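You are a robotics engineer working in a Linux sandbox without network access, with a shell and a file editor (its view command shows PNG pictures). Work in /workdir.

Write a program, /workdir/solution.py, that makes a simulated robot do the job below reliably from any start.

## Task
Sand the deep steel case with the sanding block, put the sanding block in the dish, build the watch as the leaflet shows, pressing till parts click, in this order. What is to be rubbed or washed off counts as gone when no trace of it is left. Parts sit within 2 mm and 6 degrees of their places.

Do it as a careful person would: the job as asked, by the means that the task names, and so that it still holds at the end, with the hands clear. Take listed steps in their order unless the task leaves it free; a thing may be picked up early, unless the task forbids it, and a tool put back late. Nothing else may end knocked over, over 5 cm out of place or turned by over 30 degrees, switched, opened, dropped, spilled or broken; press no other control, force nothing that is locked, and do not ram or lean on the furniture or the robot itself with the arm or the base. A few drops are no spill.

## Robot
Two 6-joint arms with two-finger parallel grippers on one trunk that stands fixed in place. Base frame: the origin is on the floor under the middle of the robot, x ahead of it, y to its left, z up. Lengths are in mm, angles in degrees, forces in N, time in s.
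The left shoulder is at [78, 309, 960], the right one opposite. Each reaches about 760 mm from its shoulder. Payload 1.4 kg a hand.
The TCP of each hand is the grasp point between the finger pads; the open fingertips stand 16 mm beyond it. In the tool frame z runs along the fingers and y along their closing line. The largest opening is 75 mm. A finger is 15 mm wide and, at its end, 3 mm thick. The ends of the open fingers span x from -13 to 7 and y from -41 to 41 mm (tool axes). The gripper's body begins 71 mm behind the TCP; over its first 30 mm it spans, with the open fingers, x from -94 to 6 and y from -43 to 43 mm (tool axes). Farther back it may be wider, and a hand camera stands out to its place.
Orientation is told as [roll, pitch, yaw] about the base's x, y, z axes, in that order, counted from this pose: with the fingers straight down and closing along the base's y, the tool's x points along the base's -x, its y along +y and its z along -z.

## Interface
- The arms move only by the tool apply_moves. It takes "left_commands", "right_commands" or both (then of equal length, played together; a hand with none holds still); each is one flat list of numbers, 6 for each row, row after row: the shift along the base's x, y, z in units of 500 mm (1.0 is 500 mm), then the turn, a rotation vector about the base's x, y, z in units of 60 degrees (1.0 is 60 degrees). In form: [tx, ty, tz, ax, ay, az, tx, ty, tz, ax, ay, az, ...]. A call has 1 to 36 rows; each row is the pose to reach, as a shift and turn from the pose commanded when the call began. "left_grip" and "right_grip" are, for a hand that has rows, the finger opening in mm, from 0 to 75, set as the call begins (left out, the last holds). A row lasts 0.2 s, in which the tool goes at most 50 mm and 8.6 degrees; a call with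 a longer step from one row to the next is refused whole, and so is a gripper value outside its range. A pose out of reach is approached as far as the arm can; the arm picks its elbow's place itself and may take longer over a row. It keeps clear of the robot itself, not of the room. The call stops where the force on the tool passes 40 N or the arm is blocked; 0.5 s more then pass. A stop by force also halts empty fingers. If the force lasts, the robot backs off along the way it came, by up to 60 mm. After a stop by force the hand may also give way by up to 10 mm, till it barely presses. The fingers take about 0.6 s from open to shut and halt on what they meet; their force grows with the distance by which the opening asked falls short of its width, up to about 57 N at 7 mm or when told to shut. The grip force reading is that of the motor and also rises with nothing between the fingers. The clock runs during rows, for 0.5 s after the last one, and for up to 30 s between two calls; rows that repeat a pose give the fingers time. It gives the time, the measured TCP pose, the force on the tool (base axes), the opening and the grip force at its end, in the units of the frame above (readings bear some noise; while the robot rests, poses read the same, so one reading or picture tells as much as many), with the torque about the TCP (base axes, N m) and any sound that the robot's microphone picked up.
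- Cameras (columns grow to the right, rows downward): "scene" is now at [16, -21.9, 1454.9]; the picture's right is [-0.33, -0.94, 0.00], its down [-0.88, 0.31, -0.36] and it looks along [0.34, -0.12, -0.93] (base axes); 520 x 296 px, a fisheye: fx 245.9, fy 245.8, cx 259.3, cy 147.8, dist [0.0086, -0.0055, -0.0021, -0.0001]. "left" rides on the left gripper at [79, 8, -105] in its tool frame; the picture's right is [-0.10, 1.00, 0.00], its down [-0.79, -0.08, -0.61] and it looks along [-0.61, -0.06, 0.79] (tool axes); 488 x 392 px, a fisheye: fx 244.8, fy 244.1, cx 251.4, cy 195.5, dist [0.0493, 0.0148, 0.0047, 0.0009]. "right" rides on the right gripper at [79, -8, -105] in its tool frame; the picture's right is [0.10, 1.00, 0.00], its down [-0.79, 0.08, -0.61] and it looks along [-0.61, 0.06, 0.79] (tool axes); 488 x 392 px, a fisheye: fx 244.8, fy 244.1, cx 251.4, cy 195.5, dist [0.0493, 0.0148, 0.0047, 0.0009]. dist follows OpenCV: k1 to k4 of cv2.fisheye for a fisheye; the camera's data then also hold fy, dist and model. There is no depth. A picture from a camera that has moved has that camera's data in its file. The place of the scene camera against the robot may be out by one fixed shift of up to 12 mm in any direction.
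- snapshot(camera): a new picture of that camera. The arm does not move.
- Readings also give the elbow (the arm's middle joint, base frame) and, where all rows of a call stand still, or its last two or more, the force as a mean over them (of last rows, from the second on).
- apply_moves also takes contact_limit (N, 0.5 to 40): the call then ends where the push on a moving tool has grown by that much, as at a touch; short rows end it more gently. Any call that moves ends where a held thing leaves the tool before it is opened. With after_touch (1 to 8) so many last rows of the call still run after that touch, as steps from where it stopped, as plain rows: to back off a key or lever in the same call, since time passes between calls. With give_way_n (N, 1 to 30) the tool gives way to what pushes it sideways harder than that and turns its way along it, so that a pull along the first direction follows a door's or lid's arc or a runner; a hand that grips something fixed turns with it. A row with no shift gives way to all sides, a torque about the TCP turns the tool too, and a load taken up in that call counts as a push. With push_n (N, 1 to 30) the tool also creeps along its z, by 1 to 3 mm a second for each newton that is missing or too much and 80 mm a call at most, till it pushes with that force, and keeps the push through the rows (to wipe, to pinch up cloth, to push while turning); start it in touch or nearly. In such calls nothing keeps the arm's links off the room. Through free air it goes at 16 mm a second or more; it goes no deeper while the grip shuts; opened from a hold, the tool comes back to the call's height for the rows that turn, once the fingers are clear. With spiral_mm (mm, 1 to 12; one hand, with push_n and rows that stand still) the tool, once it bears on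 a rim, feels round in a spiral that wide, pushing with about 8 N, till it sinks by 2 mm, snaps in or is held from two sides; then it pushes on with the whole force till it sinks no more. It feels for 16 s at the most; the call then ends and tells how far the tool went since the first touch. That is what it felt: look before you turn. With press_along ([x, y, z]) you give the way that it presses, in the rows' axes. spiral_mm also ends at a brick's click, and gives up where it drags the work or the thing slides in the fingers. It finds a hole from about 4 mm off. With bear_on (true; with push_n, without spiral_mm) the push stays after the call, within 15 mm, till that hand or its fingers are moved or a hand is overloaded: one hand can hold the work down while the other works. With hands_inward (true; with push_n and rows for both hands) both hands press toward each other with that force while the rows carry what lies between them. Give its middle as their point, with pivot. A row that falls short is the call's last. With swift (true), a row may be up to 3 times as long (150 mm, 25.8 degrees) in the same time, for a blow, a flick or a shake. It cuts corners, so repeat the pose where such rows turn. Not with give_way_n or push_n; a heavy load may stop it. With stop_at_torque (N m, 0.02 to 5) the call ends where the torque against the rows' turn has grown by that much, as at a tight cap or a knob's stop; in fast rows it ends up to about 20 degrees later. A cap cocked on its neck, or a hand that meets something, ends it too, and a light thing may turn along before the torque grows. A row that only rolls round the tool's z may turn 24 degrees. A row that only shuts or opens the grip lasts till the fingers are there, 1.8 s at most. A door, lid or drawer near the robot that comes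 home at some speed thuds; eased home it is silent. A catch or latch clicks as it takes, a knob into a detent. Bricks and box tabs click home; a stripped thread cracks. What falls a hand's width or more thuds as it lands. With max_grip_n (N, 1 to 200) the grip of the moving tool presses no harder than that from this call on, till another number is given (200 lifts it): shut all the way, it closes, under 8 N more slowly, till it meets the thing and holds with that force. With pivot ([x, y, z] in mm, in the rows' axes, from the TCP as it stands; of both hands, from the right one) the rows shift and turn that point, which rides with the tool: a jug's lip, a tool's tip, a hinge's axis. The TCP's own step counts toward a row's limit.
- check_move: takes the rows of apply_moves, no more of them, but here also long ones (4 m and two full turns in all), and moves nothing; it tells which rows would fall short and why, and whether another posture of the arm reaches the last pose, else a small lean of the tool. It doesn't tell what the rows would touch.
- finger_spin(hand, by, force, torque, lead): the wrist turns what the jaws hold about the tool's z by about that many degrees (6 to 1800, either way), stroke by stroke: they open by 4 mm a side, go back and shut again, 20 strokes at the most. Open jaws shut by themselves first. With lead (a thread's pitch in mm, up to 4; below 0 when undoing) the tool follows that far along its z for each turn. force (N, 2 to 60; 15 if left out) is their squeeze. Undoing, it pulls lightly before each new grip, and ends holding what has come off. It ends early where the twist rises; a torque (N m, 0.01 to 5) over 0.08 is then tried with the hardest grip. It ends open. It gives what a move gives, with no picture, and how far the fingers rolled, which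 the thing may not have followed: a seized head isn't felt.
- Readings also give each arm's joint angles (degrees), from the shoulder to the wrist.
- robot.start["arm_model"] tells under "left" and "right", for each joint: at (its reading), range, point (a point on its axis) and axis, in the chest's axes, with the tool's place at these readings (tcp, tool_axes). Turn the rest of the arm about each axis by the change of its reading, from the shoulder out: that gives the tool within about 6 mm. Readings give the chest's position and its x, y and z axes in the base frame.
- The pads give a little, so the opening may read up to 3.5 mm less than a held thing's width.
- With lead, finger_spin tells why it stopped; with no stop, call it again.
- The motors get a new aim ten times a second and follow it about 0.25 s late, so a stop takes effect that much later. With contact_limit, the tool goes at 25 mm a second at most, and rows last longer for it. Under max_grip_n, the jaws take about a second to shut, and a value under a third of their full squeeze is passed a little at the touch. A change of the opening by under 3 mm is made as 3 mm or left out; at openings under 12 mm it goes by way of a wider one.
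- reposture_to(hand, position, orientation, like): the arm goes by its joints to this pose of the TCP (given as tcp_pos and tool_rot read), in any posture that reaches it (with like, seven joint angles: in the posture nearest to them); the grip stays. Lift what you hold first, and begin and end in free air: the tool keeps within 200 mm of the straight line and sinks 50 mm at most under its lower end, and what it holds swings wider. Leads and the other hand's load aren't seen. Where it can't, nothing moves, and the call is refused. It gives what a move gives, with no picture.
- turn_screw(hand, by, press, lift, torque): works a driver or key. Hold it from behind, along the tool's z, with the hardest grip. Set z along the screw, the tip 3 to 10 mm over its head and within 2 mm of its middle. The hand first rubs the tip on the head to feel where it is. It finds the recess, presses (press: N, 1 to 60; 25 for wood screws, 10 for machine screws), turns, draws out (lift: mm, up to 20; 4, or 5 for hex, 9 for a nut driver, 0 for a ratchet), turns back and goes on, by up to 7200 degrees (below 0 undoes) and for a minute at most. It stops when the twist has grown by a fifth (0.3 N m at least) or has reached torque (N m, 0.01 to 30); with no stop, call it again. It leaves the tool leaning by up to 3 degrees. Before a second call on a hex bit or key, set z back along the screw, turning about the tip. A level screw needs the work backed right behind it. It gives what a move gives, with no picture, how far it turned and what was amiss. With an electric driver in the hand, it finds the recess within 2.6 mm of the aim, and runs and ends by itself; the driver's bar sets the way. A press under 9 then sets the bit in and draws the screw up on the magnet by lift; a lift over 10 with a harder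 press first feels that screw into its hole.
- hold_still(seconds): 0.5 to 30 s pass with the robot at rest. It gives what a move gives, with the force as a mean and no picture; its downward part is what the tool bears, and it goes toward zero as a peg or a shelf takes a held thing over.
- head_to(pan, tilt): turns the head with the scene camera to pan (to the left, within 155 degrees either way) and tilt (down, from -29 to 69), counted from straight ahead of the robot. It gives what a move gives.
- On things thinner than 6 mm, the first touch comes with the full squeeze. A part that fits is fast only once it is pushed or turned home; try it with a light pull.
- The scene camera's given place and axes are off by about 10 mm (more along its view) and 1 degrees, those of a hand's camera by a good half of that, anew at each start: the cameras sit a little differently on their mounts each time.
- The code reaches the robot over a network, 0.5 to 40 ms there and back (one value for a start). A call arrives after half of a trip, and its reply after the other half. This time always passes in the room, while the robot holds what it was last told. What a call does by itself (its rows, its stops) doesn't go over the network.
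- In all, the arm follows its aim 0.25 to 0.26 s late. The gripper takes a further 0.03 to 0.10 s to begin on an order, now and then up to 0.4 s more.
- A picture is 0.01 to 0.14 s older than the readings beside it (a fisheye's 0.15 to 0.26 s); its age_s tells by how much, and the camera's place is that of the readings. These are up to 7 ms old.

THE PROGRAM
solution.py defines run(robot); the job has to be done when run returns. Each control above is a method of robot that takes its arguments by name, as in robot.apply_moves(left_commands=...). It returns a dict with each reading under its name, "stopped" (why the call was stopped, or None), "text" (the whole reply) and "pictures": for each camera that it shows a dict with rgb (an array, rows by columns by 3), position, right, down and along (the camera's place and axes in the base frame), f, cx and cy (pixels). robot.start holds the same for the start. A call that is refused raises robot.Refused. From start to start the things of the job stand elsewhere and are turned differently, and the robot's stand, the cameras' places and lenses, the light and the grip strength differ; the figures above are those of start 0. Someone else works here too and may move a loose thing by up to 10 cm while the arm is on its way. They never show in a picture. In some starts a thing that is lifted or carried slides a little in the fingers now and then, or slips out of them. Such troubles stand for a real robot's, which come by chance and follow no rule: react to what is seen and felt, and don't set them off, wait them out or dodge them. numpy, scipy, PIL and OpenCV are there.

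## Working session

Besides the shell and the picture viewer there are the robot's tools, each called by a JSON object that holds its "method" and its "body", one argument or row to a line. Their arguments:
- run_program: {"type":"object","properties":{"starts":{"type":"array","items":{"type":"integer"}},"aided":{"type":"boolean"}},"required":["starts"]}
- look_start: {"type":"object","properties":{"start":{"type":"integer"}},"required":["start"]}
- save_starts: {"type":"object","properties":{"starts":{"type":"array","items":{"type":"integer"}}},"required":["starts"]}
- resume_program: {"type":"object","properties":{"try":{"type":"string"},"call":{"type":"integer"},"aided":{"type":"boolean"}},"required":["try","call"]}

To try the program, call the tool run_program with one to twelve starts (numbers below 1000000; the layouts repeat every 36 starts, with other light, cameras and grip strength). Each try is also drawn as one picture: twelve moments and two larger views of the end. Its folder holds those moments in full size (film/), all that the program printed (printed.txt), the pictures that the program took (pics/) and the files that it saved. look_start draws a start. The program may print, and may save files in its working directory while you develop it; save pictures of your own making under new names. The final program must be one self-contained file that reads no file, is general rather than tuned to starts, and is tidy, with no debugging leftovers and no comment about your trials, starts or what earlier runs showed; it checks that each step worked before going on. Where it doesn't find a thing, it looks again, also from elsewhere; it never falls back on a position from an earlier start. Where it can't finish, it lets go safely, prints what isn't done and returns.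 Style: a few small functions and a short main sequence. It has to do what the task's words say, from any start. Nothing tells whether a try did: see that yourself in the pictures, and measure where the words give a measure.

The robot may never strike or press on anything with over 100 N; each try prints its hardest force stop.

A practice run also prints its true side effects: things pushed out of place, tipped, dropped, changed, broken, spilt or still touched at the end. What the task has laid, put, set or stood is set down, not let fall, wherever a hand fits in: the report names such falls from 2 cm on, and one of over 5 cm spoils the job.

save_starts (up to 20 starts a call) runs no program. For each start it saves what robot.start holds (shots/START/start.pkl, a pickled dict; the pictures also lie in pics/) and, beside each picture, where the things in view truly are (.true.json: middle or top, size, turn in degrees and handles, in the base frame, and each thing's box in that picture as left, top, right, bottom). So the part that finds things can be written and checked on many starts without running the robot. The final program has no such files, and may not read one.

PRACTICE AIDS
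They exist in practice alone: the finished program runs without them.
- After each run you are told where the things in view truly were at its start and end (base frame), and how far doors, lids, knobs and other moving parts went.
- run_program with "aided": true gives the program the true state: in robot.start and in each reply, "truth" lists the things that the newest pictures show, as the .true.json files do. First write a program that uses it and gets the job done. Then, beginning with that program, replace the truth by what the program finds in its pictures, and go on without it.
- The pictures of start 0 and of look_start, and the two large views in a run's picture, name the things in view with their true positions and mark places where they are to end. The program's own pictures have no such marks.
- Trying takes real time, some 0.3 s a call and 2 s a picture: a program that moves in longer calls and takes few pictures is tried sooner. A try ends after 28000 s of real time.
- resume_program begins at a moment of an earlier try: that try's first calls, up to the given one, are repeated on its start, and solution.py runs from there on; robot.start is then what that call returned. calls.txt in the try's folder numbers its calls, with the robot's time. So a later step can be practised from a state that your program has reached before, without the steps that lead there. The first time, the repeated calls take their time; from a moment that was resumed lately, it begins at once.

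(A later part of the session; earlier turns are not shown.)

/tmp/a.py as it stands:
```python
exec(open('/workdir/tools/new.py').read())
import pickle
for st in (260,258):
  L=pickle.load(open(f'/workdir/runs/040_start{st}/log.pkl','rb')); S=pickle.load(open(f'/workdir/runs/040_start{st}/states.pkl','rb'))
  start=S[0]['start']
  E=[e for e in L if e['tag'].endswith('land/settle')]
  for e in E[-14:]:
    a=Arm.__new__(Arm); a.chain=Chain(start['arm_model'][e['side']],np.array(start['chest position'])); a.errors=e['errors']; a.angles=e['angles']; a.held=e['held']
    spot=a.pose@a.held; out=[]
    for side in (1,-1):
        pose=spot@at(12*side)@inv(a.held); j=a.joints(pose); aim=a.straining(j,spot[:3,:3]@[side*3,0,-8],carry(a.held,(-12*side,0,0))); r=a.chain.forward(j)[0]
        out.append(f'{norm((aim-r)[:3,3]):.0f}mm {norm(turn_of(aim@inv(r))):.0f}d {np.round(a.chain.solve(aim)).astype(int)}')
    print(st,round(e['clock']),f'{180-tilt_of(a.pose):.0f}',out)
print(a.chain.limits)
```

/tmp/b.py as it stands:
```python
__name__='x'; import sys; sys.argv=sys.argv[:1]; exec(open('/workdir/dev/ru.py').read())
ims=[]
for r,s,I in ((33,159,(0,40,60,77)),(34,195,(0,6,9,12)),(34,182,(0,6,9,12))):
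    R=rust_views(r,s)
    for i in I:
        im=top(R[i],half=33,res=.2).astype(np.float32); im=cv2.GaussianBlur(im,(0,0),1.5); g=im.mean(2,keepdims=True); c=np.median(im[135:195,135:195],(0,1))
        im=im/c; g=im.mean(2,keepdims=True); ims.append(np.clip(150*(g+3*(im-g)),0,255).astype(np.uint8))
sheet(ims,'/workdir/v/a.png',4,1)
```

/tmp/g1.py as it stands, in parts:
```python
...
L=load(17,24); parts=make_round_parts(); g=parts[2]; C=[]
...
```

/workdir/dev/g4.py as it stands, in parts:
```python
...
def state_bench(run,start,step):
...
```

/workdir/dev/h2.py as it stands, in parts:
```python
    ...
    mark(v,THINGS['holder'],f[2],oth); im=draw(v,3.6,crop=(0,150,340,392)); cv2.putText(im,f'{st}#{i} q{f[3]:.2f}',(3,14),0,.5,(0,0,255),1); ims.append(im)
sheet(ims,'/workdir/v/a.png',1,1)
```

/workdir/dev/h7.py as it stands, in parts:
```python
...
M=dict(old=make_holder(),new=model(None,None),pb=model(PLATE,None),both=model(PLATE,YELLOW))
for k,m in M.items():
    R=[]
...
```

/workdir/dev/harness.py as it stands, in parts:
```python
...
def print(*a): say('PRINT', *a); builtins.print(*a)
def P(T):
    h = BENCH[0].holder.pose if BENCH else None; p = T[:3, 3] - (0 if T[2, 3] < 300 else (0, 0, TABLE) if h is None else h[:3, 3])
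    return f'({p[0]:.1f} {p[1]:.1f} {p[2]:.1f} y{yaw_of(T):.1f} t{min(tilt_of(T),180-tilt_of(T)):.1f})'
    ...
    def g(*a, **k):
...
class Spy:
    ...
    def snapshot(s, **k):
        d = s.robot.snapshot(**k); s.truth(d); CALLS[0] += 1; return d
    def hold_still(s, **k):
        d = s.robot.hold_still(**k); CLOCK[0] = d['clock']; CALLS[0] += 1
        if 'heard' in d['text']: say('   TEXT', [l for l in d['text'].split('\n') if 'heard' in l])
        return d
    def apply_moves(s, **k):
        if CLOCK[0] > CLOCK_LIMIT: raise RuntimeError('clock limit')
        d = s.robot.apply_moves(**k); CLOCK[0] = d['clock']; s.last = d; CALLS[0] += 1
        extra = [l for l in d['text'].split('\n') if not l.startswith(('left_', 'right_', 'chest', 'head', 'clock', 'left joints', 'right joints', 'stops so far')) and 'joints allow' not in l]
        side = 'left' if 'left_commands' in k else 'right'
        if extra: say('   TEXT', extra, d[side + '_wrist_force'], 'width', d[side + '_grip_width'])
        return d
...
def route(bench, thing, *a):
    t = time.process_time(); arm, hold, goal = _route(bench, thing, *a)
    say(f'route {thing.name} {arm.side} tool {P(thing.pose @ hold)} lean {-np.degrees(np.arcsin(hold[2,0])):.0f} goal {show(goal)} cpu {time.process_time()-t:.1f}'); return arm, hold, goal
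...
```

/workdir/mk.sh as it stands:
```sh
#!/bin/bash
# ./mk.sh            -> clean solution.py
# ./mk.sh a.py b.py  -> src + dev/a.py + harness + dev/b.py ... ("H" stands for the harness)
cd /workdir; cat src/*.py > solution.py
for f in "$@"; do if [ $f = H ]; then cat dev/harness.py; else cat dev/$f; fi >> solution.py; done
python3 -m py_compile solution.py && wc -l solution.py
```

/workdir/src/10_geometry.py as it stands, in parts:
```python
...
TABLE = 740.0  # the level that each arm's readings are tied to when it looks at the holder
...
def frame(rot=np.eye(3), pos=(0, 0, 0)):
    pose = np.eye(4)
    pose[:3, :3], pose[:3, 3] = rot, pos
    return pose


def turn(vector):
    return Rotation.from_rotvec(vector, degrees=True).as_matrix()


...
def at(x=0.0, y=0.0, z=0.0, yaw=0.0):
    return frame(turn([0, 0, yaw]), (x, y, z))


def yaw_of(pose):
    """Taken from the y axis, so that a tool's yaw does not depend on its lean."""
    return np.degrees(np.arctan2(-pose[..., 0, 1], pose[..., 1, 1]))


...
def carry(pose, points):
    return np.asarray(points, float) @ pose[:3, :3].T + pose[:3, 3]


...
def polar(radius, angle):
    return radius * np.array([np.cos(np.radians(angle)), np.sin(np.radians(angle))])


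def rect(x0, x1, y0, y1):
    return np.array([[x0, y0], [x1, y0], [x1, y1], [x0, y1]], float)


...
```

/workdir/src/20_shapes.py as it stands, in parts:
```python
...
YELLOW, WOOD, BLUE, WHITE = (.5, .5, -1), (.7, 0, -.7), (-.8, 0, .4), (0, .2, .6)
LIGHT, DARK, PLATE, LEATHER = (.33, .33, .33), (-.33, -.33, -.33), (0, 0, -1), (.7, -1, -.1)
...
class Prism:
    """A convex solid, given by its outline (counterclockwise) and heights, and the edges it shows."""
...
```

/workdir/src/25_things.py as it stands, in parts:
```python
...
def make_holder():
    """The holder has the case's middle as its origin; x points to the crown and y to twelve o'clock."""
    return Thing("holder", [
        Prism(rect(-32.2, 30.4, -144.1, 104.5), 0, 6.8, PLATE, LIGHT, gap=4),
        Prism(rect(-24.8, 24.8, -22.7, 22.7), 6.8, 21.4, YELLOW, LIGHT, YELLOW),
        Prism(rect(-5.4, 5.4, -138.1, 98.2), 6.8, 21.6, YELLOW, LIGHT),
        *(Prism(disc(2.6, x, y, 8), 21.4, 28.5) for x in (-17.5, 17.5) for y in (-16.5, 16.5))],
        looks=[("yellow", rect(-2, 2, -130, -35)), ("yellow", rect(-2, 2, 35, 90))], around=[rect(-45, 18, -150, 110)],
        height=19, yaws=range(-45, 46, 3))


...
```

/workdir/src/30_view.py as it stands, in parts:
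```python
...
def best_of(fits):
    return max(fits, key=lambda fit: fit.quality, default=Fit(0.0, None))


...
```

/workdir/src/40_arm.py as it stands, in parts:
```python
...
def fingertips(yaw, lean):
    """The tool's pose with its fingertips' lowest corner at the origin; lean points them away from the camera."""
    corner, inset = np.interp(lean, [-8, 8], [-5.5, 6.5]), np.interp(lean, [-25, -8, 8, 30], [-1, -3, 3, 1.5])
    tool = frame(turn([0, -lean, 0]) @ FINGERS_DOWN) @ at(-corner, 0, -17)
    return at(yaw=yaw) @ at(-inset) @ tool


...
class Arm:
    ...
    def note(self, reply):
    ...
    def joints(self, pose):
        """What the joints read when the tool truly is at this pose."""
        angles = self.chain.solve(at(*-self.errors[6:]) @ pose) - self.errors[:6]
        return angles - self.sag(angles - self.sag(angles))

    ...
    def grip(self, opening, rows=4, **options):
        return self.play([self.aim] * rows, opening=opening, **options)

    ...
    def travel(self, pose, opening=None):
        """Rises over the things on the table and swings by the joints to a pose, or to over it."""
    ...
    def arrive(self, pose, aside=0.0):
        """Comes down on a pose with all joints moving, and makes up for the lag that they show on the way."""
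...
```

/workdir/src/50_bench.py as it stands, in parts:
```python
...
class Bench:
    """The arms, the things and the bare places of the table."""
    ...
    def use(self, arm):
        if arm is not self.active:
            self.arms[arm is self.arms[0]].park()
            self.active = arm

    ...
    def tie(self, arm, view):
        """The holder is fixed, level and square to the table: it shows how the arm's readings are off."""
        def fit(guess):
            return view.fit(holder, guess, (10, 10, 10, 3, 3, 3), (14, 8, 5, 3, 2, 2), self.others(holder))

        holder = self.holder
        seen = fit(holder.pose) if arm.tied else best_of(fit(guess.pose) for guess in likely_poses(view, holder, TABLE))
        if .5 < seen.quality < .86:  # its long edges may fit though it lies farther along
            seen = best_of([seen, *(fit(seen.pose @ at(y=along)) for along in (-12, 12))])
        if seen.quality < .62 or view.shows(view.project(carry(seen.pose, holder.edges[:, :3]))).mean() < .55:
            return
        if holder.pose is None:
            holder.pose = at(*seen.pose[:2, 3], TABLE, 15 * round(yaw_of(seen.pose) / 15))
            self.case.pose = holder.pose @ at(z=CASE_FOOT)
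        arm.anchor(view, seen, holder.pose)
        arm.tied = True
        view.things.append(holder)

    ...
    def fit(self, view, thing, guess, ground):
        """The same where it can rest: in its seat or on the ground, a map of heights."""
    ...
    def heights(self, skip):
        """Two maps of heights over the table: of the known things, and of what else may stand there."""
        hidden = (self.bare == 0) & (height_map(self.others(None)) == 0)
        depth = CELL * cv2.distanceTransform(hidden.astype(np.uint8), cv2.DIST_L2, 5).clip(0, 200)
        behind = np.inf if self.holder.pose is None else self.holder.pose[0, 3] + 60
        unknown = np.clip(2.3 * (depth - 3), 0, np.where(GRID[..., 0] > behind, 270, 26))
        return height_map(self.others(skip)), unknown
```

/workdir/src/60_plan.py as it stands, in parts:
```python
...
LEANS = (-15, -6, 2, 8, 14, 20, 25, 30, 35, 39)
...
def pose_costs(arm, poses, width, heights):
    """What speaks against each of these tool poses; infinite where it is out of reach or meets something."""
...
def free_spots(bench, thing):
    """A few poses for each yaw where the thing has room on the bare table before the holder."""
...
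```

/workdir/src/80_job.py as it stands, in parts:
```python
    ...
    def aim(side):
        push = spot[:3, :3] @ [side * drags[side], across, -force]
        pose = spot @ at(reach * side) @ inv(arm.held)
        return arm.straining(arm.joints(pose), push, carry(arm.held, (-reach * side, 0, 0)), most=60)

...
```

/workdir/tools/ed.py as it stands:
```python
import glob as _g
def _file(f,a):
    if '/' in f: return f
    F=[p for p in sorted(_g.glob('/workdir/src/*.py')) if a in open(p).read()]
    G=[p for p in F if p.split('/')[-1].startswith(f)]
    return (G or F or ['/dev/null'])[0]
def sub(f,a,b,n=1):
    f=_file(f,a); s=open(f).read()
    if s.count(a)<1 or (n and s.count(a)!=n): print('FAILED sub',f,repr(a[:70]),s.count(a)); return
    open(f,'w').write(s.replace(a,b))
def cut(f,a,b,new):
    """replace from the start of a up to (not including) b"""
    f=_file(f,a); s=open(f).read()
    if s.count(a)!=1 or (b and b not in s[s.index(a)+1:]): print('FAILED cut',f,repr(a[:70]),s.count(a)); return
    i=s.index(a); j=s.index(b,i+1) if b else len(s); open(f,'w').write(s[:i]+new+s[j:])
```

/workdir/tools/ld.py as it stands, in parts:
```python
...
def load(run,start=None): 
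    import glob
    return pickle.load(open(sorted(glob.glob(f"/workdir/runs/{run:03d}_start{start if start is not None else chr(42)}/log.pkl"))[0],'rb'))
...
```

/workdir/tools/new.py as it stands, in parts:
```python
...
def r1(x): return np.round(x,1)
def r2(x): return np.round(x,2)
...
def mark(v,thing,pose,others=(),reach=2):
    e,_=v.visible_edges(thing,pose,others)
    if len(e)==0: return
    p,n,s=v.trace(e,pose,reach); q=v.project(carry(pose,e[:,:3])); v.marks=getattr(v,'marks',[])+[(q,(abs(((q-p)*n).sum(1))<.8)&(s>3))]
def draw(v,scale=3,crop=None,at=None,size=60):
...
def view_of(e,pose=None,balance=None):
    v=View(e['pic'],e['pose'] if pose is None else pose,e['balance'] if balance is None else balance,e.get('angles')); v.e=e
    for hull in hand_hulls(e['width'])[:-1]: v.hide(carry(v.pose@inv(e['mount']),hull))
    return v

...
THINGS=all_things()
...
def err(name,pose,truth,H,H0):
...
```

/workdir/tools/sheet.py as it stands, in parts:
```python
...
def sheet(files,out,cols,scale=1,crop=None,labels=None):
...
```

```bash
cd /workdir && cat > dev/h8.py <<'E'
src=open('/workdir/dev/h7.py').read(); exec(src[:src.index('for k,m in M')])
m=M['both']; out=[]
for e in E:
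    v=view_of(e,e['fits'][0][4]); H=e['things']['holder']; oth=[]
    for n,p in e['things'].items():
        if n==e['load']: p=v.pose@e['incam']
        if p is not None and n not in ('holder','shelf') and norm(p[:2,3]-H[:2,3])<150: t=copy.copy(THINGS[n]); t.pose=p; oth.append(t)
    q,pose,c=v.fit(m,H,(10,10,10,3,3,3),(14,8,5,3,2,2),oth); cam=H@inv(pose)@v.pose
    er=err(e['load'],cam@e['incam'],e['truth'],H,e['H0'])[:3]
    if (inv(H)@cam)[0,3]>=-40 or norm(er[:2])>1.5: out.append((q,e,v,pose,oth,er,(inv(H)@cam)[:3,3],np.sqrt(np.diag(inv(c)))))
out.sort(key=lambda o:o[0]); ims=[]
for q,e,v,pose,oth,er,cam,sd in out:
    print(e['src'],e['load'][:6],r2(q),r1(er),np.round(cam),r2(sd[:3]))
for q,e,v,pose,oth,er,cam,sd in [out[k] for k in (0,3,6,9)]:
    mark(v,m,pose,oth); im=draw(v,2.6,crop=(60,130,428,392)); cv2.putText(im,f'{e["src"]} q{q:.2f}',(3,14),0,.5,(0,0,255),1); ims.append(im)
sheet(ims,'/workdir/v/a.png',2,1)
E
python3 dev/h8.py | cut -c1-110
```

```text
110
('041_start253', 98) buckle 0.69 [-0.4 -1.   0.1] [  9. -44. 141.] [0.09 0.26 0.36]
('041_start253', 99) buckle 0.7 [ 0.1 -1.1 -0.2] [ 12. -44. 142.] [0.09 0.25 0.35]
('s/032_start1', 79) tail s 0.7 [-0.5 -0.4 -2.1] [   4. -149.  149.] [0.16 0.22 0.44]
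('042_start307', 99) tail s 0.71 [-0.1  0.1 -1.8] [ -5. -17. 170.] [0.17 0.31 0.74]
('033_start168', 210) tail s 0.71 [-0.3 -0.4 -1.3] [  3.   3. 151.] [0.14 0.29 0.56]
('041_start284', 120) tail s 0.72 [-0.5  0.4 -2. ] [  10. -179.  159.] [0.26 0.22 0.52]
('035_start226', 105) buckle 0.73 [ 0.8  1.6 -0. ] [ 13. 174. 156.] [0.22 0.48 0.97]
('042_start307', 87) buckle 0.76 [-0.6  0.6 -0.7] [-14. -65. 130.] [0.08 0.25 0.31]
('035_start226', 54) moveme 0.76 [-0.4  0.3 -2.6] [ 48. -66. 154.] [0.14 0.17 0.37]
('035_start226', 53) moveme 0.77 [-0.1  1.  -2.3] [ 49. -67. 154.] [0.14 0.17 0.37]
('042_start306', 28) dial 0.78 [0.1 0.2 0.8] [ 46. -72. 149.] [0.15 0.26 0.39]
('042_start293', 98) tail s 0.78 [ 0.4  0.4 -2.3] [  -5. -176.  171.] [0.29 0.25 1.25]
('042_start307', 37) dial 0.79 [ 0.2 -0.6  0.5] [   7. -136.   87.] [0.08 0.52 0.2 ]
('s/032_start6', 65) bezel 0.8 [  0.3 -10.6  -0.3] [-91.   3. 145.] [0.21 0.64 0.32]
('s/032_start6', 64) bezel 0.8 [  0.2 -11.4  -0.2] [-94.  -2. 160.] [0.23 0.83 0.37]
('035_start249', 51) glass 0.8 [ 0.4 -0.8 -1.1] [-32.  89. 143.] [0.11 0.25 0.33]
('041_start284', 97) buckle 0.81 [-0.5  0.  -1.5] [-17.  22. 171.] [0.11 0.26 0.45]
('042_start307', 86) buckle 0.81 [-0.5  0.4 -0.1] [-18. -64. 149.] [0.09 0.29 0.38]
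('042_start311', 49) bezel 0.81 [-0.4 -0.3 -0.6] [ 52.  71. 143.] [0.12 0.12 0.32]
('042_start306', 61) buckle 0.81 [ 0.   1.1 -0.4] [  6. -43. 128.] [0.07 0.18 0.27]
('033_start168', 184) bezel 0.81 [-0.2 -0.7 -0.4] [ 42.  76. 144.] [0.12 0.12 0.3 ]
('033_start168', 183) bezel 0.81 [-0.1 -0.1 -1.4] [ 42.  80. 152.] [0.12 0.14 0.32]
('s/032_start1', 69) buckle 0.83 [-0.1 -0.4  0.1] [ -0. -44. 129.] [0.07 0.18 0.27]
('042_start311', 50) bezel 0.85 [-0.6  0.1 -0.1] [ 51.  66. 135.] [0.11 0.11 0.27]
('042_start307', 36) dial 0.86 [ 0.3 -0.6 -0.4] [   6. -137.  102.] [0.08 0.46 0.24]
('042_start306', 29) dial 0.86 [ 0.4 -0.5 -0.3] [ 49. -78. 136.] [0.12 0.17 0.28]
('s/032_start6', 33) glass 0.86 [-0.4 -0.9 -1.7] [ 27.  89. 151.] [0.11 0.24 0.33]
('s/032_start1', 68) buckle 0.86 [-0.1 -0.  -0.6] [  1. -48. 148.] [0.08 0.23 0.34]
('042_start293', 88) buckle 0.87 [-0.5  1.  -1.3] [  4. -42. 150.] [0.09 0.24 0.36]
('041_start284', 96) buckle 0.87 [ 0.1  0.  -1. ] [-14.  17. 186.] [0.1  0.29 0.47]
('041_start260', 60) moveme 0.87 [ 0.4 -0.4 -1.8] [-30.  98. 126.] [0.1  0.29 0.29]
('s/032_start2', 27) moveme 0.88 [ 0.2 -1.1 -1.1] [-23. 116. 124.] [0.1  0.35 0.3 ]
('042_start306', 60) buckle 0.88 [-0.3  1.6 -0.7] [  4. -41. 148.] [0.09 0.21 0.35]
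('s/032_start6', 34) glass 0.88 [-0.9 -1.4 -2. ] [ 24.  85. 141.] [0.1  0.22 0.3 ]
('035_start249', 50) glass 0.9 [-0.3 -0.2 -0.7] [-30.  92. 154.] [0.11 0.27 0.36]
('042_start322', 33) dial 0.91 [ 0.4 -0.8  0.5] [  71. -105.  131.] [0.13 0.16 0.19]
('042_start293', 87) buckle 0.91 [ 0.1  0.8 -1.3] [  3. -41. 172.] [0.1  0.3  0.44]
('042_start322', 32) dial 0.91 [ 0.2 -0.6  0.6] [  71. -101.  138.] [0.14 0.19 0.22]
('042_start311', 62) buckle 0.93 [-0.9  1.2  0.4] [  7. 146. 129.] [0.12 0.2  0.36]
('041_start284', 87) bezel 0.95 [ 2.3  0.5 -2.3] [-101.    4.  150.] [0.16 0.2  0.2 ]
('s/032_start1', 40) glass 0.96 [-0.2  0.6 -0.8] [  7. -94. 144.] [0.08 0.24 0.3 ]
('s/032_start6', 21) moveme 0.96 [ 0.3 -0.8 -2.1] [ -1.  90. 143.] [0.09 0.24 0.3 ]
('s/032_start1', 41) glass 0.97 [ 0.   0.7 -1.2] [  7. -97. 136.] [0.08 0.24 0.27]
('042_start311', 61) buckle 0.98 [-0.1  0.5 -0.5] [  5. 143. 146.] [0.11 0.19 0.37]
```

View /workdir/v/a.png

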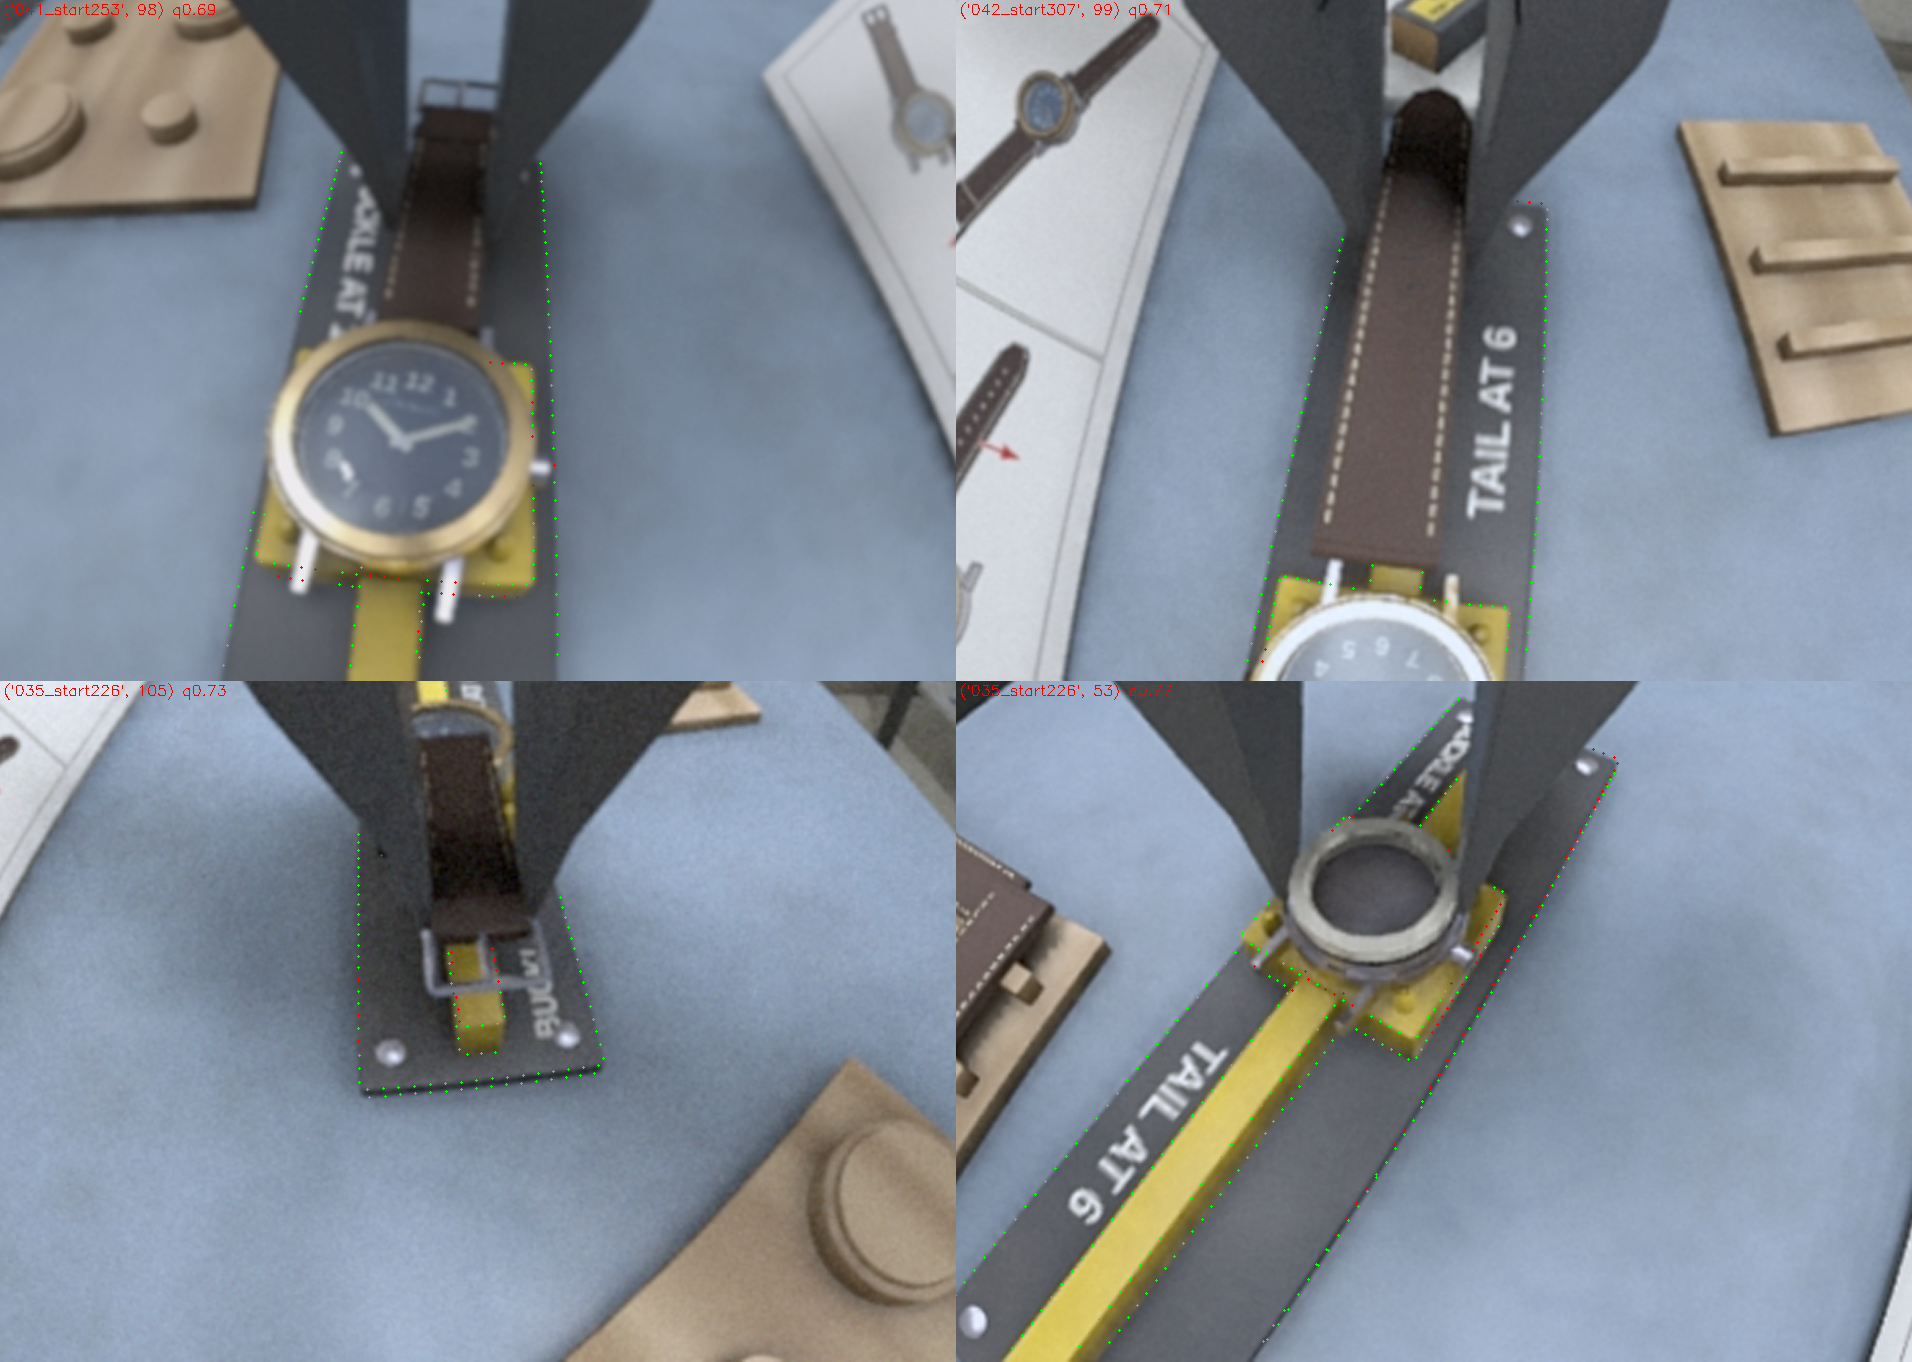

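```bash
cd /workdir && python3 - <<'E'
exec(open('/workdir/tools/ed.py').read())
sub('25','''        Prism(rect(-32.2, 30.4, -144.1, 104.5), 0, 6.8, PLATE, LIGHT, gap=4),
        Prism(rect(-24.8, 24.8, -22.7, 22.7), 6.8, 21.4, YELLOW, LIGHT, YELLOW),
        Prism(rect(-5.4, 5.4, -138.1, 98.2), 6.8, 21.6, YELLOW, LIGHT),''','''        Prism(rect(-31.7, 31.7, -144.9, 105.1), .6, 5.4, PLATE, LIGHT, PLATE, gap=4),
        Prism(rect(-24.9, 24.9, -22.9, 22.9), 6.8, 21.3, YELLOW, LIGHT, YELLOW),
        Prism(rect(-5.4, 5.4, -138.1, 98.2), 6.8, 21.6, YELLOW, LIGHT, YELLOW, gap=3.5),''')
sub('50','''        if .5 < seen.quality < .86:  # its long edges may fit though it lies farther along
            seen = best_of([seen, *(fit(seen.pose @ at(y=along)) for along in (-12, 12))])
''','''        if .5 < seen.quality < .88:  # its long edges may fit though it lies farther along
            shifted = best_of(fit(seen.pose @ at(y=along)) for along in (-12, 12))
            seen = shifted if shifted.quality > seen.quality + .04 else seen
''')
E
cat > solution.py <<'E'
def run(robot):
    for w in (42,39,36,33,30):
        r=robot.apply_moves(right_commands=[0.0]*24,right_grip=w); robot.hold_still(seconds=.5); s=robot.snapshot(camera='right')
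        print(w,r['right_tcp_pos'],r['right_grip_width'],[(t['centre'],t.get('tilt')) for t in s['truth'] if t['name']=='dial movement'])
E
```

```text
(no output)
```

{"method": "resume_program", "body": {
  "try": "042_start322",
  "call": 132,
  "aided": true
}}

```text
start 322: the program ran to its end; ended at 323 s after 15 calls; force stops 0; side effects: ww works is still touched; picture: runs/043_start322/film.png
truly, at the start (base frame, mm): sanding block middle [388.0, -50.0, 751.0], turned -174.0 degrees; deep steel case middle [472.0, -50.0, 768.0], turned -90.0 degrees; dish top [480.0, -275.0, 744.0], turned -90.0 degrees; movement ring middle [407.0, 160.0, 759.0], turned -89.0 degrees; dial movement middle [408.0, 90.0, 760.0], turned -159.0 degrees; domed watch glass middle [351.0, 159.0, 759.0], turned -89.0 degrees; fluted bezel middle [352.0, 89.0, 760.0], turned -89.0 degrees; buckle strap middle [375.0, -335.0, 742.0], turned 27.0 degrees; tail strap middle [358.0, -176.0, 759.0], turned -73.0 degrees; strap rest middle [337.0, -184.0, 748.0], turned -73.0 degrees; dish middle [480.0, -275.0, 747.0], turned -90.0 degrees; watch parts board middle [380.0, 124.0, 749.0], turned -89.0 degrees; watch leaflet middle [653.0, -148.0, 873.0], turned -94.0 degrees; red tin middle [390.0, -495.0, 752.0], turned -80.0 degrees
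truly, at the end (base frame, mm): sanding block middle [480.0, -274.0, 755.0], turned 90.0 degrees; deep steel case middle [472.0, -50.0, 768.0], turned -90.0 degrees; dish top [480.0, -275.0, 744.0], turned -90.0 degrees; movement ring middle [470.0, -50.0, 767.0], turned -36.0 degrees; dial movement middle [409.0, 90.0, 760.0], turned -156.0 degrees; domed watch glass middle [351.0, 159.0, 759.0], turned -89.0 degrees; fluted bezel middle [352.0, 89.0, 760.0], turned -89.0 degrees; buckle strap middle [375.0, -335.0, 742.0], turned 27.0 degrees; tail strap middle [358.0, -176.0, 759.0], turned -73.0 degrees; watch parts board middle [380.0, 125.0, 749.0], turned -89.0 degrees; strap rest middle [337.0, -184.0, 748.0], turned -73.0 degrees; watch leaflet middle [653.0, -148.0, 873.0], turned -94.0 degrees; dish middle [480.0, -275.0, 747.0], turned -90.0 degrees
truly, parts that move: parcel box left front ear turns from 90 (shut) to 0 (open) degrees: -0 at the start, -0 to -0 on the way, -0 at the end; parcel box left side turns from 90 (shut) to 0 (open) degrees: 0 at the start, 0 to 0 on the way, 0 at the end; parcel box inner wall turns from 90 (shut) to 0 (open) degrees: 0 at the start, 0 to 0 on the way, 0 at the end; parcel box left back ear turns from 90 (shut) to 0 (open) degrees: 0 at the start, 0 to 0 on the way, 0 at the end
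42 [405.3, 102.8, 784.1] 42.0 [([408.0, 90.0, 760.0], 0)]
39 [406.4, 104.8, 789.3] 39.0 [([408.0, 90.0, 760.0], 0)]
36 [406.7, 104.5, 787.1] 36.1 [([409.0, 91.0, 760.0], 0)]
33 [406.1, 103.9, 787.2] 35.4 [([409.0, 90.0, 761.0], 0)]
30 [406.1, 104.0, 787.2] 35.2 [([409.0, 90.0, 760.0], 0)]
```

```bash
cd /workdir && ./lg 42 291 'STEP 8' 75 1 'parts board\|strap rest\|detect dish' | cut -c1-220
```

```text
 407.5 STEP 8 @213
 407.5 > fit_cover bezel 6.80 39 @213
 407.5 > take bezel 0.00 [] @213
 407.5 route bezel left tool (-60.7 152.5 37 y0 t25.1) lean 25 goal 0 cpu 0.1
 417.6 detect bezel ok #42 0.98 q 0.99 next [] (-57.3 153.6 16.4 y0 t0.5) T[-59 153 17..24 y-88 t0] E[1.5 0.6 -0.1]
 417.6 look #42 left (-54.5 151.3 44.6 y0 t24.4) holder 0.88 shift [-0.1 -1.1 0]
 417.6 detect bezel any ok #42 0.98 q 0.99 next [0.47] (-57.3 153.6 16.4 y0 t0.5) T[-59 153 17..24 y-88 t0] E[1.5 0.6 -0.1]
 417.6 route bezel left tool (-60.6 153.6 36.7 y0 t25.5) lean 25 goal 0 cpu 0.1
 423.1 arrive [0.1 0.2 -0.6] F [1.8, 0.0, -0.1]
 424.2 detect bezel ok #43 0.94 q 0.96 next [] (-57.1 153.3 16.2 y0 t0.7) T[-59 153 17..24 y-88 t0] E[1.6 0.3 -0.3]
 424.2 look #43 left (-53.3 153.6 21.9 y0 t25.4) holder 0.81 shift [0.3 -0.2 0.2]
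 430.1 look #44 left (-55.8 153 34.6 y0 t24.8) holder 0.91 shift [-0.1 -0.1 -0.3] | load q 0.96 d [0 0 0.1][0 -0.4 -0] at (-59.7 153 29 y0 t0.6) T[-62 153 30..37 y-88 t0] E[2.1 0 -0.5]
 430.1 route bezel left tool (-62.5 153.1 49.1 y0 t24.8) lean 24 goal 11 cpu 0.0
 430.1 > land left case (0 0 14.8 y-30 t0.0) [0.80 0.80 1.60] @227
 440 look #45 left (5.1 4.9 53.5 y-28.8 t24.1) holder 0.90 shift [0.4 3.9 0.6] | load q 0.93 d [0.1 -0.2 0][-0.2 -0.1 0] at (1.7 6.5 47.9 y-28.8 t0.1) T[1 7 48..55 y-112 t0] E[0.5 -0.5 -0.6]
 445.1 arrive [-0.7 0.4 -0.9] F [-1.8, 0.4, -0.2]
 450.3 arrive [0.2 -0.6 -1.2] F [-3.5, 0.8, -0.9]
 454.4 TEXT ['stopped in row 3 (left hand): the held thing left the tool; the commanded pose is now the measured one'] [2.5, -0.9, -0.8] width 16.8
 454.4 ! land Trouble('the bezel slipped out')
 454.4 ! fit_cover Trouble('the bezel slipped out')
 454.4 PRINT the bezel slipped out
 454.4 > fit_cover bezel 6.80 39 @241
 454.4 > click_in bezel [.] 39 @241
 454.4 TR before case 2,-1 y-96 t0 z22..33 | dial -1,0 y-101 t0 z24..31 | glass 0,0 y-87 t0 z32..37 | bezel 1,7 y-112 t0 z48..55
 454.4 > press bezel 39 @241
 459.5 look #46 left (4.4 0.2 49.3 y0.1 t25.2) holder 0.84 shift [0 -0.3 -0.6]
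 465.2 arrive [-1.5 -0.6 -0.4] F [0.5, -0.3, 0.2]
 466.3 look #47 left (2 -1.9 42.9 y0.1 t25.0) holder 0.81 shift [-0.4 -1.4 -0.5]
 472.4 arrive [-0.6 -0.4 0.5] F [-3.1, 1.5, 0.1]
 473.6 look #48 left (3.7 -0.7 44.3 y0.3 t25.1) holder 0.84 shift [-0.1 -0.5 0]
 480.2 TEXT ['heard: snap'] [-0.1, -0.5, 21.1] width 39.0
 486.1 TR after clicks 1 case 2,0 y-95 t0 z22..33 | dial -1,0 y-101 t0 z24..31 | glass -1,0 y-86 t0 z32..37 | bezel -1,0 y-112 t0 z31..38
 486.1 < click_in True
 486.1 STEP 9 @264
 486.1 > fit_strap buckle strap @264
 486.1 > straighten 1.00 @264
 493.7 look #50 left (-29.3 12.4 110.6 y-74.7 t24.6) holder 0.75 shift [-1.6 1.6 -0.5]
 493.7 case (0.2 0 21.7 y-2.5 t0.0) T[2 0 22..33 y-95 t0] E[0.2 -0.1 -0.4 2.5d]
 493.7 > take buckle strap [0 3.5 3.5 7 7] [] @267
 493.7 route buckle strap right tool (-114.6 -297.3 24.7 y-69 t7.5) lean 14 goal (-119 -56.7 0 y-150 t0.0) cpu 1.9
 519.6 detect buckle strap ok #51 0.72 q 0.82 next [] (-103.2 -326.5 -1 y111.1 t8.4) T[-119 -288 0..15 y-69 t7] E[0.3 0.6 0.1 0.1d]
 519.6 look #51 right (-115.6 -300.2 48.1 y-68.9 t7.2) holder 0.08 shift [0 0 -0]
 519.6 detect buckle strap any ok #51 0.72 q 0.82 next [0.47] (-103.3 -326.4 -0.9 y111.1 t8.5) T[-119 -288 0..15 y-69 t7] E[0.3 0.7 0.3 0.1d]
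 519.6 route buckle strap right tool (-116.5 -293.8 24.1 y-68.9 t5.8) lean 14 goal (-119 -56.7 0 y-150 t0.0) cpu 2.0
 529.8 arrive [0.5 -0.2 0.5] F [-0.2, 0.3, 0.5]
 530.9 detect buckle strap ok #52 0.68 q 0.80 next [] (-103.2 -328.1 -0.1 y111.3 t8.0) T[-119 -288 0..15 y-69 t7] E[0.2 -1 0.8 0.3d]
 530.9 look #52 right (-115 -295.3 8.6 y-68.6 t5.8) holder 0.00 shift [0 0 0]
 538.3 look #53 right (-120.6 -290.2 18 y-68.8 t5.3) holder 0.00 shift [0.1 0 -0] | load q 0.74 d [0.2 0.1 -0.7][0 -0.5 0] at (-107.9 -323.4 14 y111.1 t8.7) T[-124 -284 15..30 y-70 t7] E[0.8 -0.2 0.4 
 538.3 ! fit_strap Trouble('no hold on the buckle strap serves')
 538.3 PRINT no hold on the buckle strap serves
 538.3 > fit_strap buckle strap @284
 538.3 > straighten 1.00 @284
 538.3 ! straighten Trouble('no arm gets there')
 538.3 ! fit_strap Trouble('no arm gets there')
 538.3 PRINT no arm gets there
 538.3 > fit_strap buckle strap @284
 538.3 > straighten 1.00 @284
 538.3 ! straighten Trouble('no arm gets there')
 538.3 ! fit_strap Trouble('no arm gets there')
 538.3 PRINT no arm gets there
 538.3 > fit_strap buckle strap @284
 538.3 > straighten 1.00 @284
 538.3 ! straighten Trouble('no arm gets there')
 538.3 ! fit_strap Trouble('no arm gets there')
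 538.3 PRINT no arm gets there
 538.3 > fit_strap buckle strap @284
 538.3 > straighten 1.00 @284
 538.3 ! straighten Trouble('no arm gets there')
 538.3 ! fit_strap Trouble('no arm gets there')
 538.3 PRINT no arm gets there
 538.3 > fit_strap buckle strap @284
 538.3 > straighten 1.00 @284
 538.3 ! straighten Trouble('no arm gets there')
 538.3 ! fit_strap Trouble('no arm gets there')
 538.3 PRINT no arm gets there
```

```bash
cd /workdir && cat > dev/e_drift.py <<'E'
def run(robot):
    b=Bench(robot); arm=b.arms[1]; b.use(arm)
    for bearing,yaw in ((48,-40),(20,0)):
      for e in (70,55,48,43,39,35,31):
        lo,hi=300,600
        for _ in range(12):
            r=(lo+hi)/2; pose=at(*(polar(r,bearing)+(60,-300)),TABLE+50)@fingertips(yaw,8)
            a=arm.joints(pose)[2]
            lo,hi=(r,hi) if e<a<500 else (lo,r)
        try:
            arm.travel(pose,46); arm.arrive(pose)
        except Trouble as t: print(e,t); continue
        p0=arm.read[:3,3]; out=[np.round(p0-arm.aim[:3,3],1), np.round(arm.pose[:3,3]-pose[:3,3],1)]
        arm.note(robot.hold_still(seconds=.6)); out.append(np.round(arm.read[:3,3]-p0,1))
        for w in (30,46,30):
            arm.grip(w,8); out.append(np.round(arm.read[:3,3]-p0,1))
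        print(bearing,e,round(r),np.round(arm.angles[2]),*out)
E
./mk.sh e_drift.py; cat > dev/g7.py <<'E'
__name__='x'; exec(open('/workdir/dev/g4.py').read())
b=state_bench(42,291,9); L=load(42,291); e=L[53]; arm=b.arms[1]; s=b.buckle
arm.errors=e['errors']; arm.angles=e['angles']; arm.load=s; f=e['fits'][-1]; s.pose=f[2]; arm.held=inv(arm.pose)@s.pose; b.active=arm
rolls=np.array([0,7,-7,14,-14]); places=b.case.pose@at(z=s.drop)@s.seat@np.array([frame(turn([r,0,0])) for r in rolls])
sp=free_spots(b,s); H=b.heights(s); every=np.array([g@fingertips(0,l) for g in s.grips for l in LEANS])
C=lambda a,P,h:pose_costs(a,P[:,None]@h,29,H)
own=C(arm,sp,inv(arm.held)[None])[:,0]; on=[(C(a,sp,every)+C(a,places,every).min(0)).min(1) for a in b.arms]
for k,p in enumerate(sp): print(np.round(carry(p,s.centre)[:2]),round(yaw_of(p)),r1(own[k]),r1(on[0][k]),r1(on[1][k]))
E
python3 dev/g7.py
```

```text
1601 solution.py
[420.  10.] 0 inf 0.7 10.5
[440.  30.] 0 inf 0.7 10.5
[440.  70.] 0 inf 0.7 9.9
[400.  70.] 0 inf 0.7 10.5
[420. -10.] 30 inf 0.2 10.5
[440. -30.] 30 inf 0.2 9.9
[440.  70.] 30 inf 0.7 9.9
[460.  90.] 30 inf 0.7 9.9
[400.  10.] 60 inf 0.0 9.9
[400. -30.] 60 inf 0.0 9.9
[400.  90.] 60 inf 0.0 9.9
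[460. -30.] 60 inf 0.0 9.9
[400. -10.] 90 inf 0.0 9.9
[420.  30.] 90 inf 0.0 9.9
[380.  30.] 90 inf 0.0 9.9
[460.  10.] 90 inf 0.0 9.9
[420. -10.] 120 1.2 0.0 9.9
[440. -30.] 120 0.5 0.0 9.9
[440.  70.] 120 inf 0.0 9.9
[460.  70.] 120 inf 0.0 10.2
[420.  50.] 150 1.3 0.0 inf
[420. -30.] 150 1.8 0.0 inf
[460.  30.] 150 0.4 0.0 inf
[440. 110.] 150 inf 0.0 inf
[440. -10.] 180 inf 0.0 inf
[420.  10.] 180 inf 0.0 inf
[420.  30.] 180 inf 0.0 inf
[420. -70.] 180 inf 0.0 inf
[440.  10.] -150 inf 0.0 inf
[440.  50.] -150 inf 0.0 inf
[420. -30.] -150 inf 0.0 inf
[460.  90.] -150 inf 0.0 inf
[420.  10.] -120 inf 0.0 inf
[440. -30.] -120 inf 0.0 inf
[460.  50.] -120 inf 0.0 inf
[460. -30.] -120 inf 0.0 inf
[400. -10.] -90 1.9 0.7 inf
[420. -30.] -90 3.2 0.7 inf
[420.  70.] -90 inf 0.7 inf
[460.  30.] -90 2.2 0.7 inf
[400.  30.] -60 0.0 0.7 inf
[420. -30.] -60 inf 1.1 11.6
[440.  50.] -60 0.0 0.7 inf
[440. -30.] -60 inf 1.5 11.1
[420.  10.] -30 0.0 0.7 10.5
[440. -30.] -30 0.0 1.6 9.9
[460.  30.] -30 inf 0.9 9.9
[440. 110.] -30 inf 0.7 inf
```

```bash
cd /workdir && cat >> dev/g7.py <<'E'
print(route(b,s,places,abs(rolls)/2)[2])
for i in (51,52,53,54):
    if i<len(L): print(i,{k:np.round(v[:3,3]).astype(int).tolist() for k,v in L[i]['things'].items() if v is not None and k in('case','holder','dish','strap rest','tail strap','sanding block','parts board')})
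print(r1(arm.held), r1(L[53]['held']))
E
python3 dev/g7.py | tail -18; tail -22 runs/042_start291/log.txt | cut -c1-200
```

```text
[420.  10.] -30 0.0 0.7 10.5
[440. -30.] -30 0.0 1.6 9.9
[460.  30.] -30 inf 0.9 9.9
[440. 110.] -30 inf 0.7 inf
[[  0.5          0.8660254    0.         381.95      ]
 [ -0.8660254    0.5          0.          61.26351708]
 [  0.           0.           1.         740.        ]
 [  0.           0.           0.           1.        ]]
51 {'holder': [570, 45, 740], 'case': [570, 45, 762], 'parts board': [540, 234, 740], 'strap rest': [438, -167, 738], 'dish': [568, -173, 737], 'sanding block': [570, -173, 742], 'tail strap': [445, -102, 756]}
52 {'holder': [570, 45, 740], 'case': [570, 45, 762], 'parts board': [540, 234, 740], 'strap rest': [436, -162, 741], 'dish': [568, -173, 737], 'sanding block': [571, -170, 742], 'tail strap': [444, -101, 758]}
53 {'holder': [570, 45, 740], 'case': [570, 45, 762], 'parts board': [540, 234, 740], 'strap rest': [436, -164, 741], 'dish': [572, -171, 738], 'sanding block': [572, -172, 742], 'tail strap': [445, -103, 758]}
[[ -1.   -0.1  -0.1 132.6]
 [ -0.1   1.    0.   50. ]
 [  0.1   0.   -1.   13.1]
 [  0.    0.    0.    1. ]] [[  1.   -0.   -0.2 -35.3]
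 [  0.   -1.    0.   -0.1]
 [ -0.2  -0.   -1.   22.6]
 [  0.    0.    0.    1. ]]
 538.3  PRINT no arm gets there
 538.3  > fit_strap buckle strap @284
 538.3   > straighten 1.00 @284
 538.3   ! straighten Trouble('no arm gets there')
 538.3  ! fit_strap Trouble('no arm gets there')
 538.3  PRINT no arm gets there
 538.3  > fit_strap buckle strap @284
 538.3   > straighten 1.00 @284
 538.3   ! straighten Trouble('no arm gets there')
 538.3  ! fit_strap Trouble('no arm gets there')
 538.3  PRINT no arm gets there
 538.3  PRINT 7 tries have failed; not done: fitting the buckle strap, fitting the tail strap, making sure that the block is still in the dish
 538.3  STEP 10 @284
 538.3  > finish left @284
 538.3  STEP 11 @284
 538.3  > finish right @284
 538.3   PRINT no hold on the buckle strap serves
 538.3   PRINT no hold on the buckle strap serves
 538.3   PRINT no hold on the buckle strap serves
 550.3   > let_go right @285
 565.7  END cpu 71.684710856
 565.7  MAXRSS MB 415
```

{"method": "run_program", "body": {
  "starts": [322],
  "aided": true
}}

```text
start 322: the program ran to its end; ended at 221 s after 127 calls; force stops 0; side effects: none; picture: runs/044_start322/film.png
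truly, at the start (base frame, mm): sanding block middle [388.0, -50.0, 751.0], turned -174.0 degrees; deep steel case middle [472.0, -50.0, 768.0], turned -90.0 degrees; dish top [480.0, -275.0, 744.0], turned -90.0 degrees; movement ring middle [407.0, 160.0, 759.0], turned -89.0 degrees; dial movement middle [408.0, 90.0, 760.0], turned -159.0 degrees; domed watch glass middle [351.0, 159.0, 759.0], turned -89.0 degrees; fluted bezel middle [352.0, 89.0, 760.0], turned -89.0 degrees; buckle strap middle [375.0, -335.0, 742.0], turned 27.0 degrees; tail strap middle [358.0, -176.0, 759.0], turned -73.0 degrees; strap rest middle [337.0, -184.0, 748.0], turned -73.0 degrees; dish middle [480.0, -275.0, 747.0], turned -90.0 degrees; watch parts board middle [380.0, 124.0, 749.0], turned -89.0 degrees; watch leaflet middle [653.0, -148.0, 873.0], turned -94.0 degrees; red tin middle [390.0, -495.0, 752.0], turned -80.0 degrees
truly, at the end (base frame, mm): sanding block middle [388.0, -50.0, 751.0], turned -174.0 degrees; deep steel case middle [472.0, -50.0, 768.0], turned -90.0 degrees; dish top [480.0, -275.0, 744.0], turned -90.0 degrees; movement ring middle [407.0, 160.0, 759.0], turned -89.0 degrees; dial movement middle [408.0, 90.0, 760.0], turned -159.0 degrees; domed watch glass middle [351.0, 159.0, 759.0], turned -89.0 degrees; fluted bezel middle [352.0, 89.0, 760.0], turned -89.0 degrees; buckle strap middle [375.0, -335.0, 742.0], turned 27.0 degrees; tail strap middle [358.0, -176.0, 759.0], turned -73.0 degrees; watch leaflet middle [654.0, -148.0, 873.0], turned -94.0 degrees; dish middle [480.0, -275.0, 747.0], turned -90.0 degrees; strap rest middle [337.0, -184.0, 748.0], turned -73.0 degrees; watch parts board middle [380.0, 124.0, 749.0], turned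 -89.0 degrees; strap carton middle [510.0, -500.0, 749.0], turned -6.0 degrees; red tin middle [390.0, -495.0, 752.0], turned -80.0 degrees
truly, parts that move: parcel box left side turns from 90 (shut) to 0 (open) degrees: 0 at the start, 0 to 0 on the way, 0 at the end
48 70 467 70.0 [-0.3 -1.2 -3. ] [ 0.5 -0.1 -0.7] [-0.1  0.   0. ] [-0.2  0.   0. ] [-0.2  0.   0.1] [-0.3  0.1  0.2]
48 55 496 56.0 [-2.  -1.2 -2.3] [-1.1 -1.4 -1.1] [0.2 0.3 0.3] [0.7 0.1 0.4] [1.2 0.3 2.7] [1.2 0.5 2.8]
48 48 507 49.0 [-1.  -1.  -2.6] [-0.6 -0.9 -2. ] [ 0.1 -0.1 -0.2] [0.6 0.6 3.3] [1.5 1.4 4.9] [-0.2 -0.2  1. ]
48 43 513 44.0 [-1.  -2.3 -3.9] [-0.5 -1.  -1.4] [0.  0.  0.1] [0.3 1.  0.9] [0.5 1.2 1. ] [0.4 1.3 1.1]
48 39 518 40.0 [-0.2 -2.  -3.3] [ 1.3 -0.6  0. ] [0. 0. 0.] [-0.4  0.8  1.4] [-0.1  1.1  1.1] [-1.   0.3  0.3]
48 35 521 36.0 [-0.6 -2.7 -4.1] [-0.1 -1.4 -1.7] [0.2 0.2 0.3] [0.5 1.5 3. ] [-0.7  0.3  0.6] [0.3 1.9 4.6]
48 31 525 31.0 [0.6 1.3 2.3] [0.4 0.7 0.6] [0.1 0.  0. ] [0.  0.  0.5] [-0.5 -1.   0.1] [ 0.2 -0.6 -0.7]
20 70 459 70.0 [-0.4 -1.6 -2.4] [ 0.6 -0.7  0.3] [-0.6  0.7 -0.1] [-0.6  0.7  0. ] [-0.4  0.7 -0.8] [-0.5  0.4 -1.2]
20 55 488 55.0 [-1.5  0.5 -2.1] [0.  1.  0.7] [-0.1 -0.1 -0.1] [ 0.  -0.8 -1.2] [ 0.  -0.6 -1.4] [ 0.8 -0.2  2.5]
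20 48 498 49.0 [-1.4 -0.6 -2.9] [ 0.1  0.2 -0.1] [0. 0. 0.] [-0.7  0.4 -0.6] [-0.5  0.2  0.3] [-0.4  0.   0.4]
20 43 505 44.0 [-1.1 -0.5 -2. ] [0.8 0.6 2.6] [0.1 0.  0.1] [-0.4  0.1 -0.6] [-0.7 -0.2 -1.5] [-0.4 -0.3 -0.9]
20 39 509 40.0 [-1.4 -0.9 -2.1] [-0.2  0.3  0.4] [0.  0.1 0.1] [ 0.5 -0.1  0.2] [ 0.5 -0.5 -0.8] [ 0.  -0.2 -1.2]
20 35 513 38.0 [-0.4 -0.1 -1.9] [0.6 0.6 3.8] [-0.1 -0.1  0. ] [-1.8 -0.7 -1.3] [-1.5 -0.8 -0.6] [-1.2 -0.3 -0.5]
20 31 516 31.0 [0.3 0.6 2. ] [1.3 0.5 4.2] [ 0.2 -0.1  0.3] [-1.4 -0.1 -2.5] [-0.2  0.2 -1.6] [-0.2  0.2 -1.6]
```

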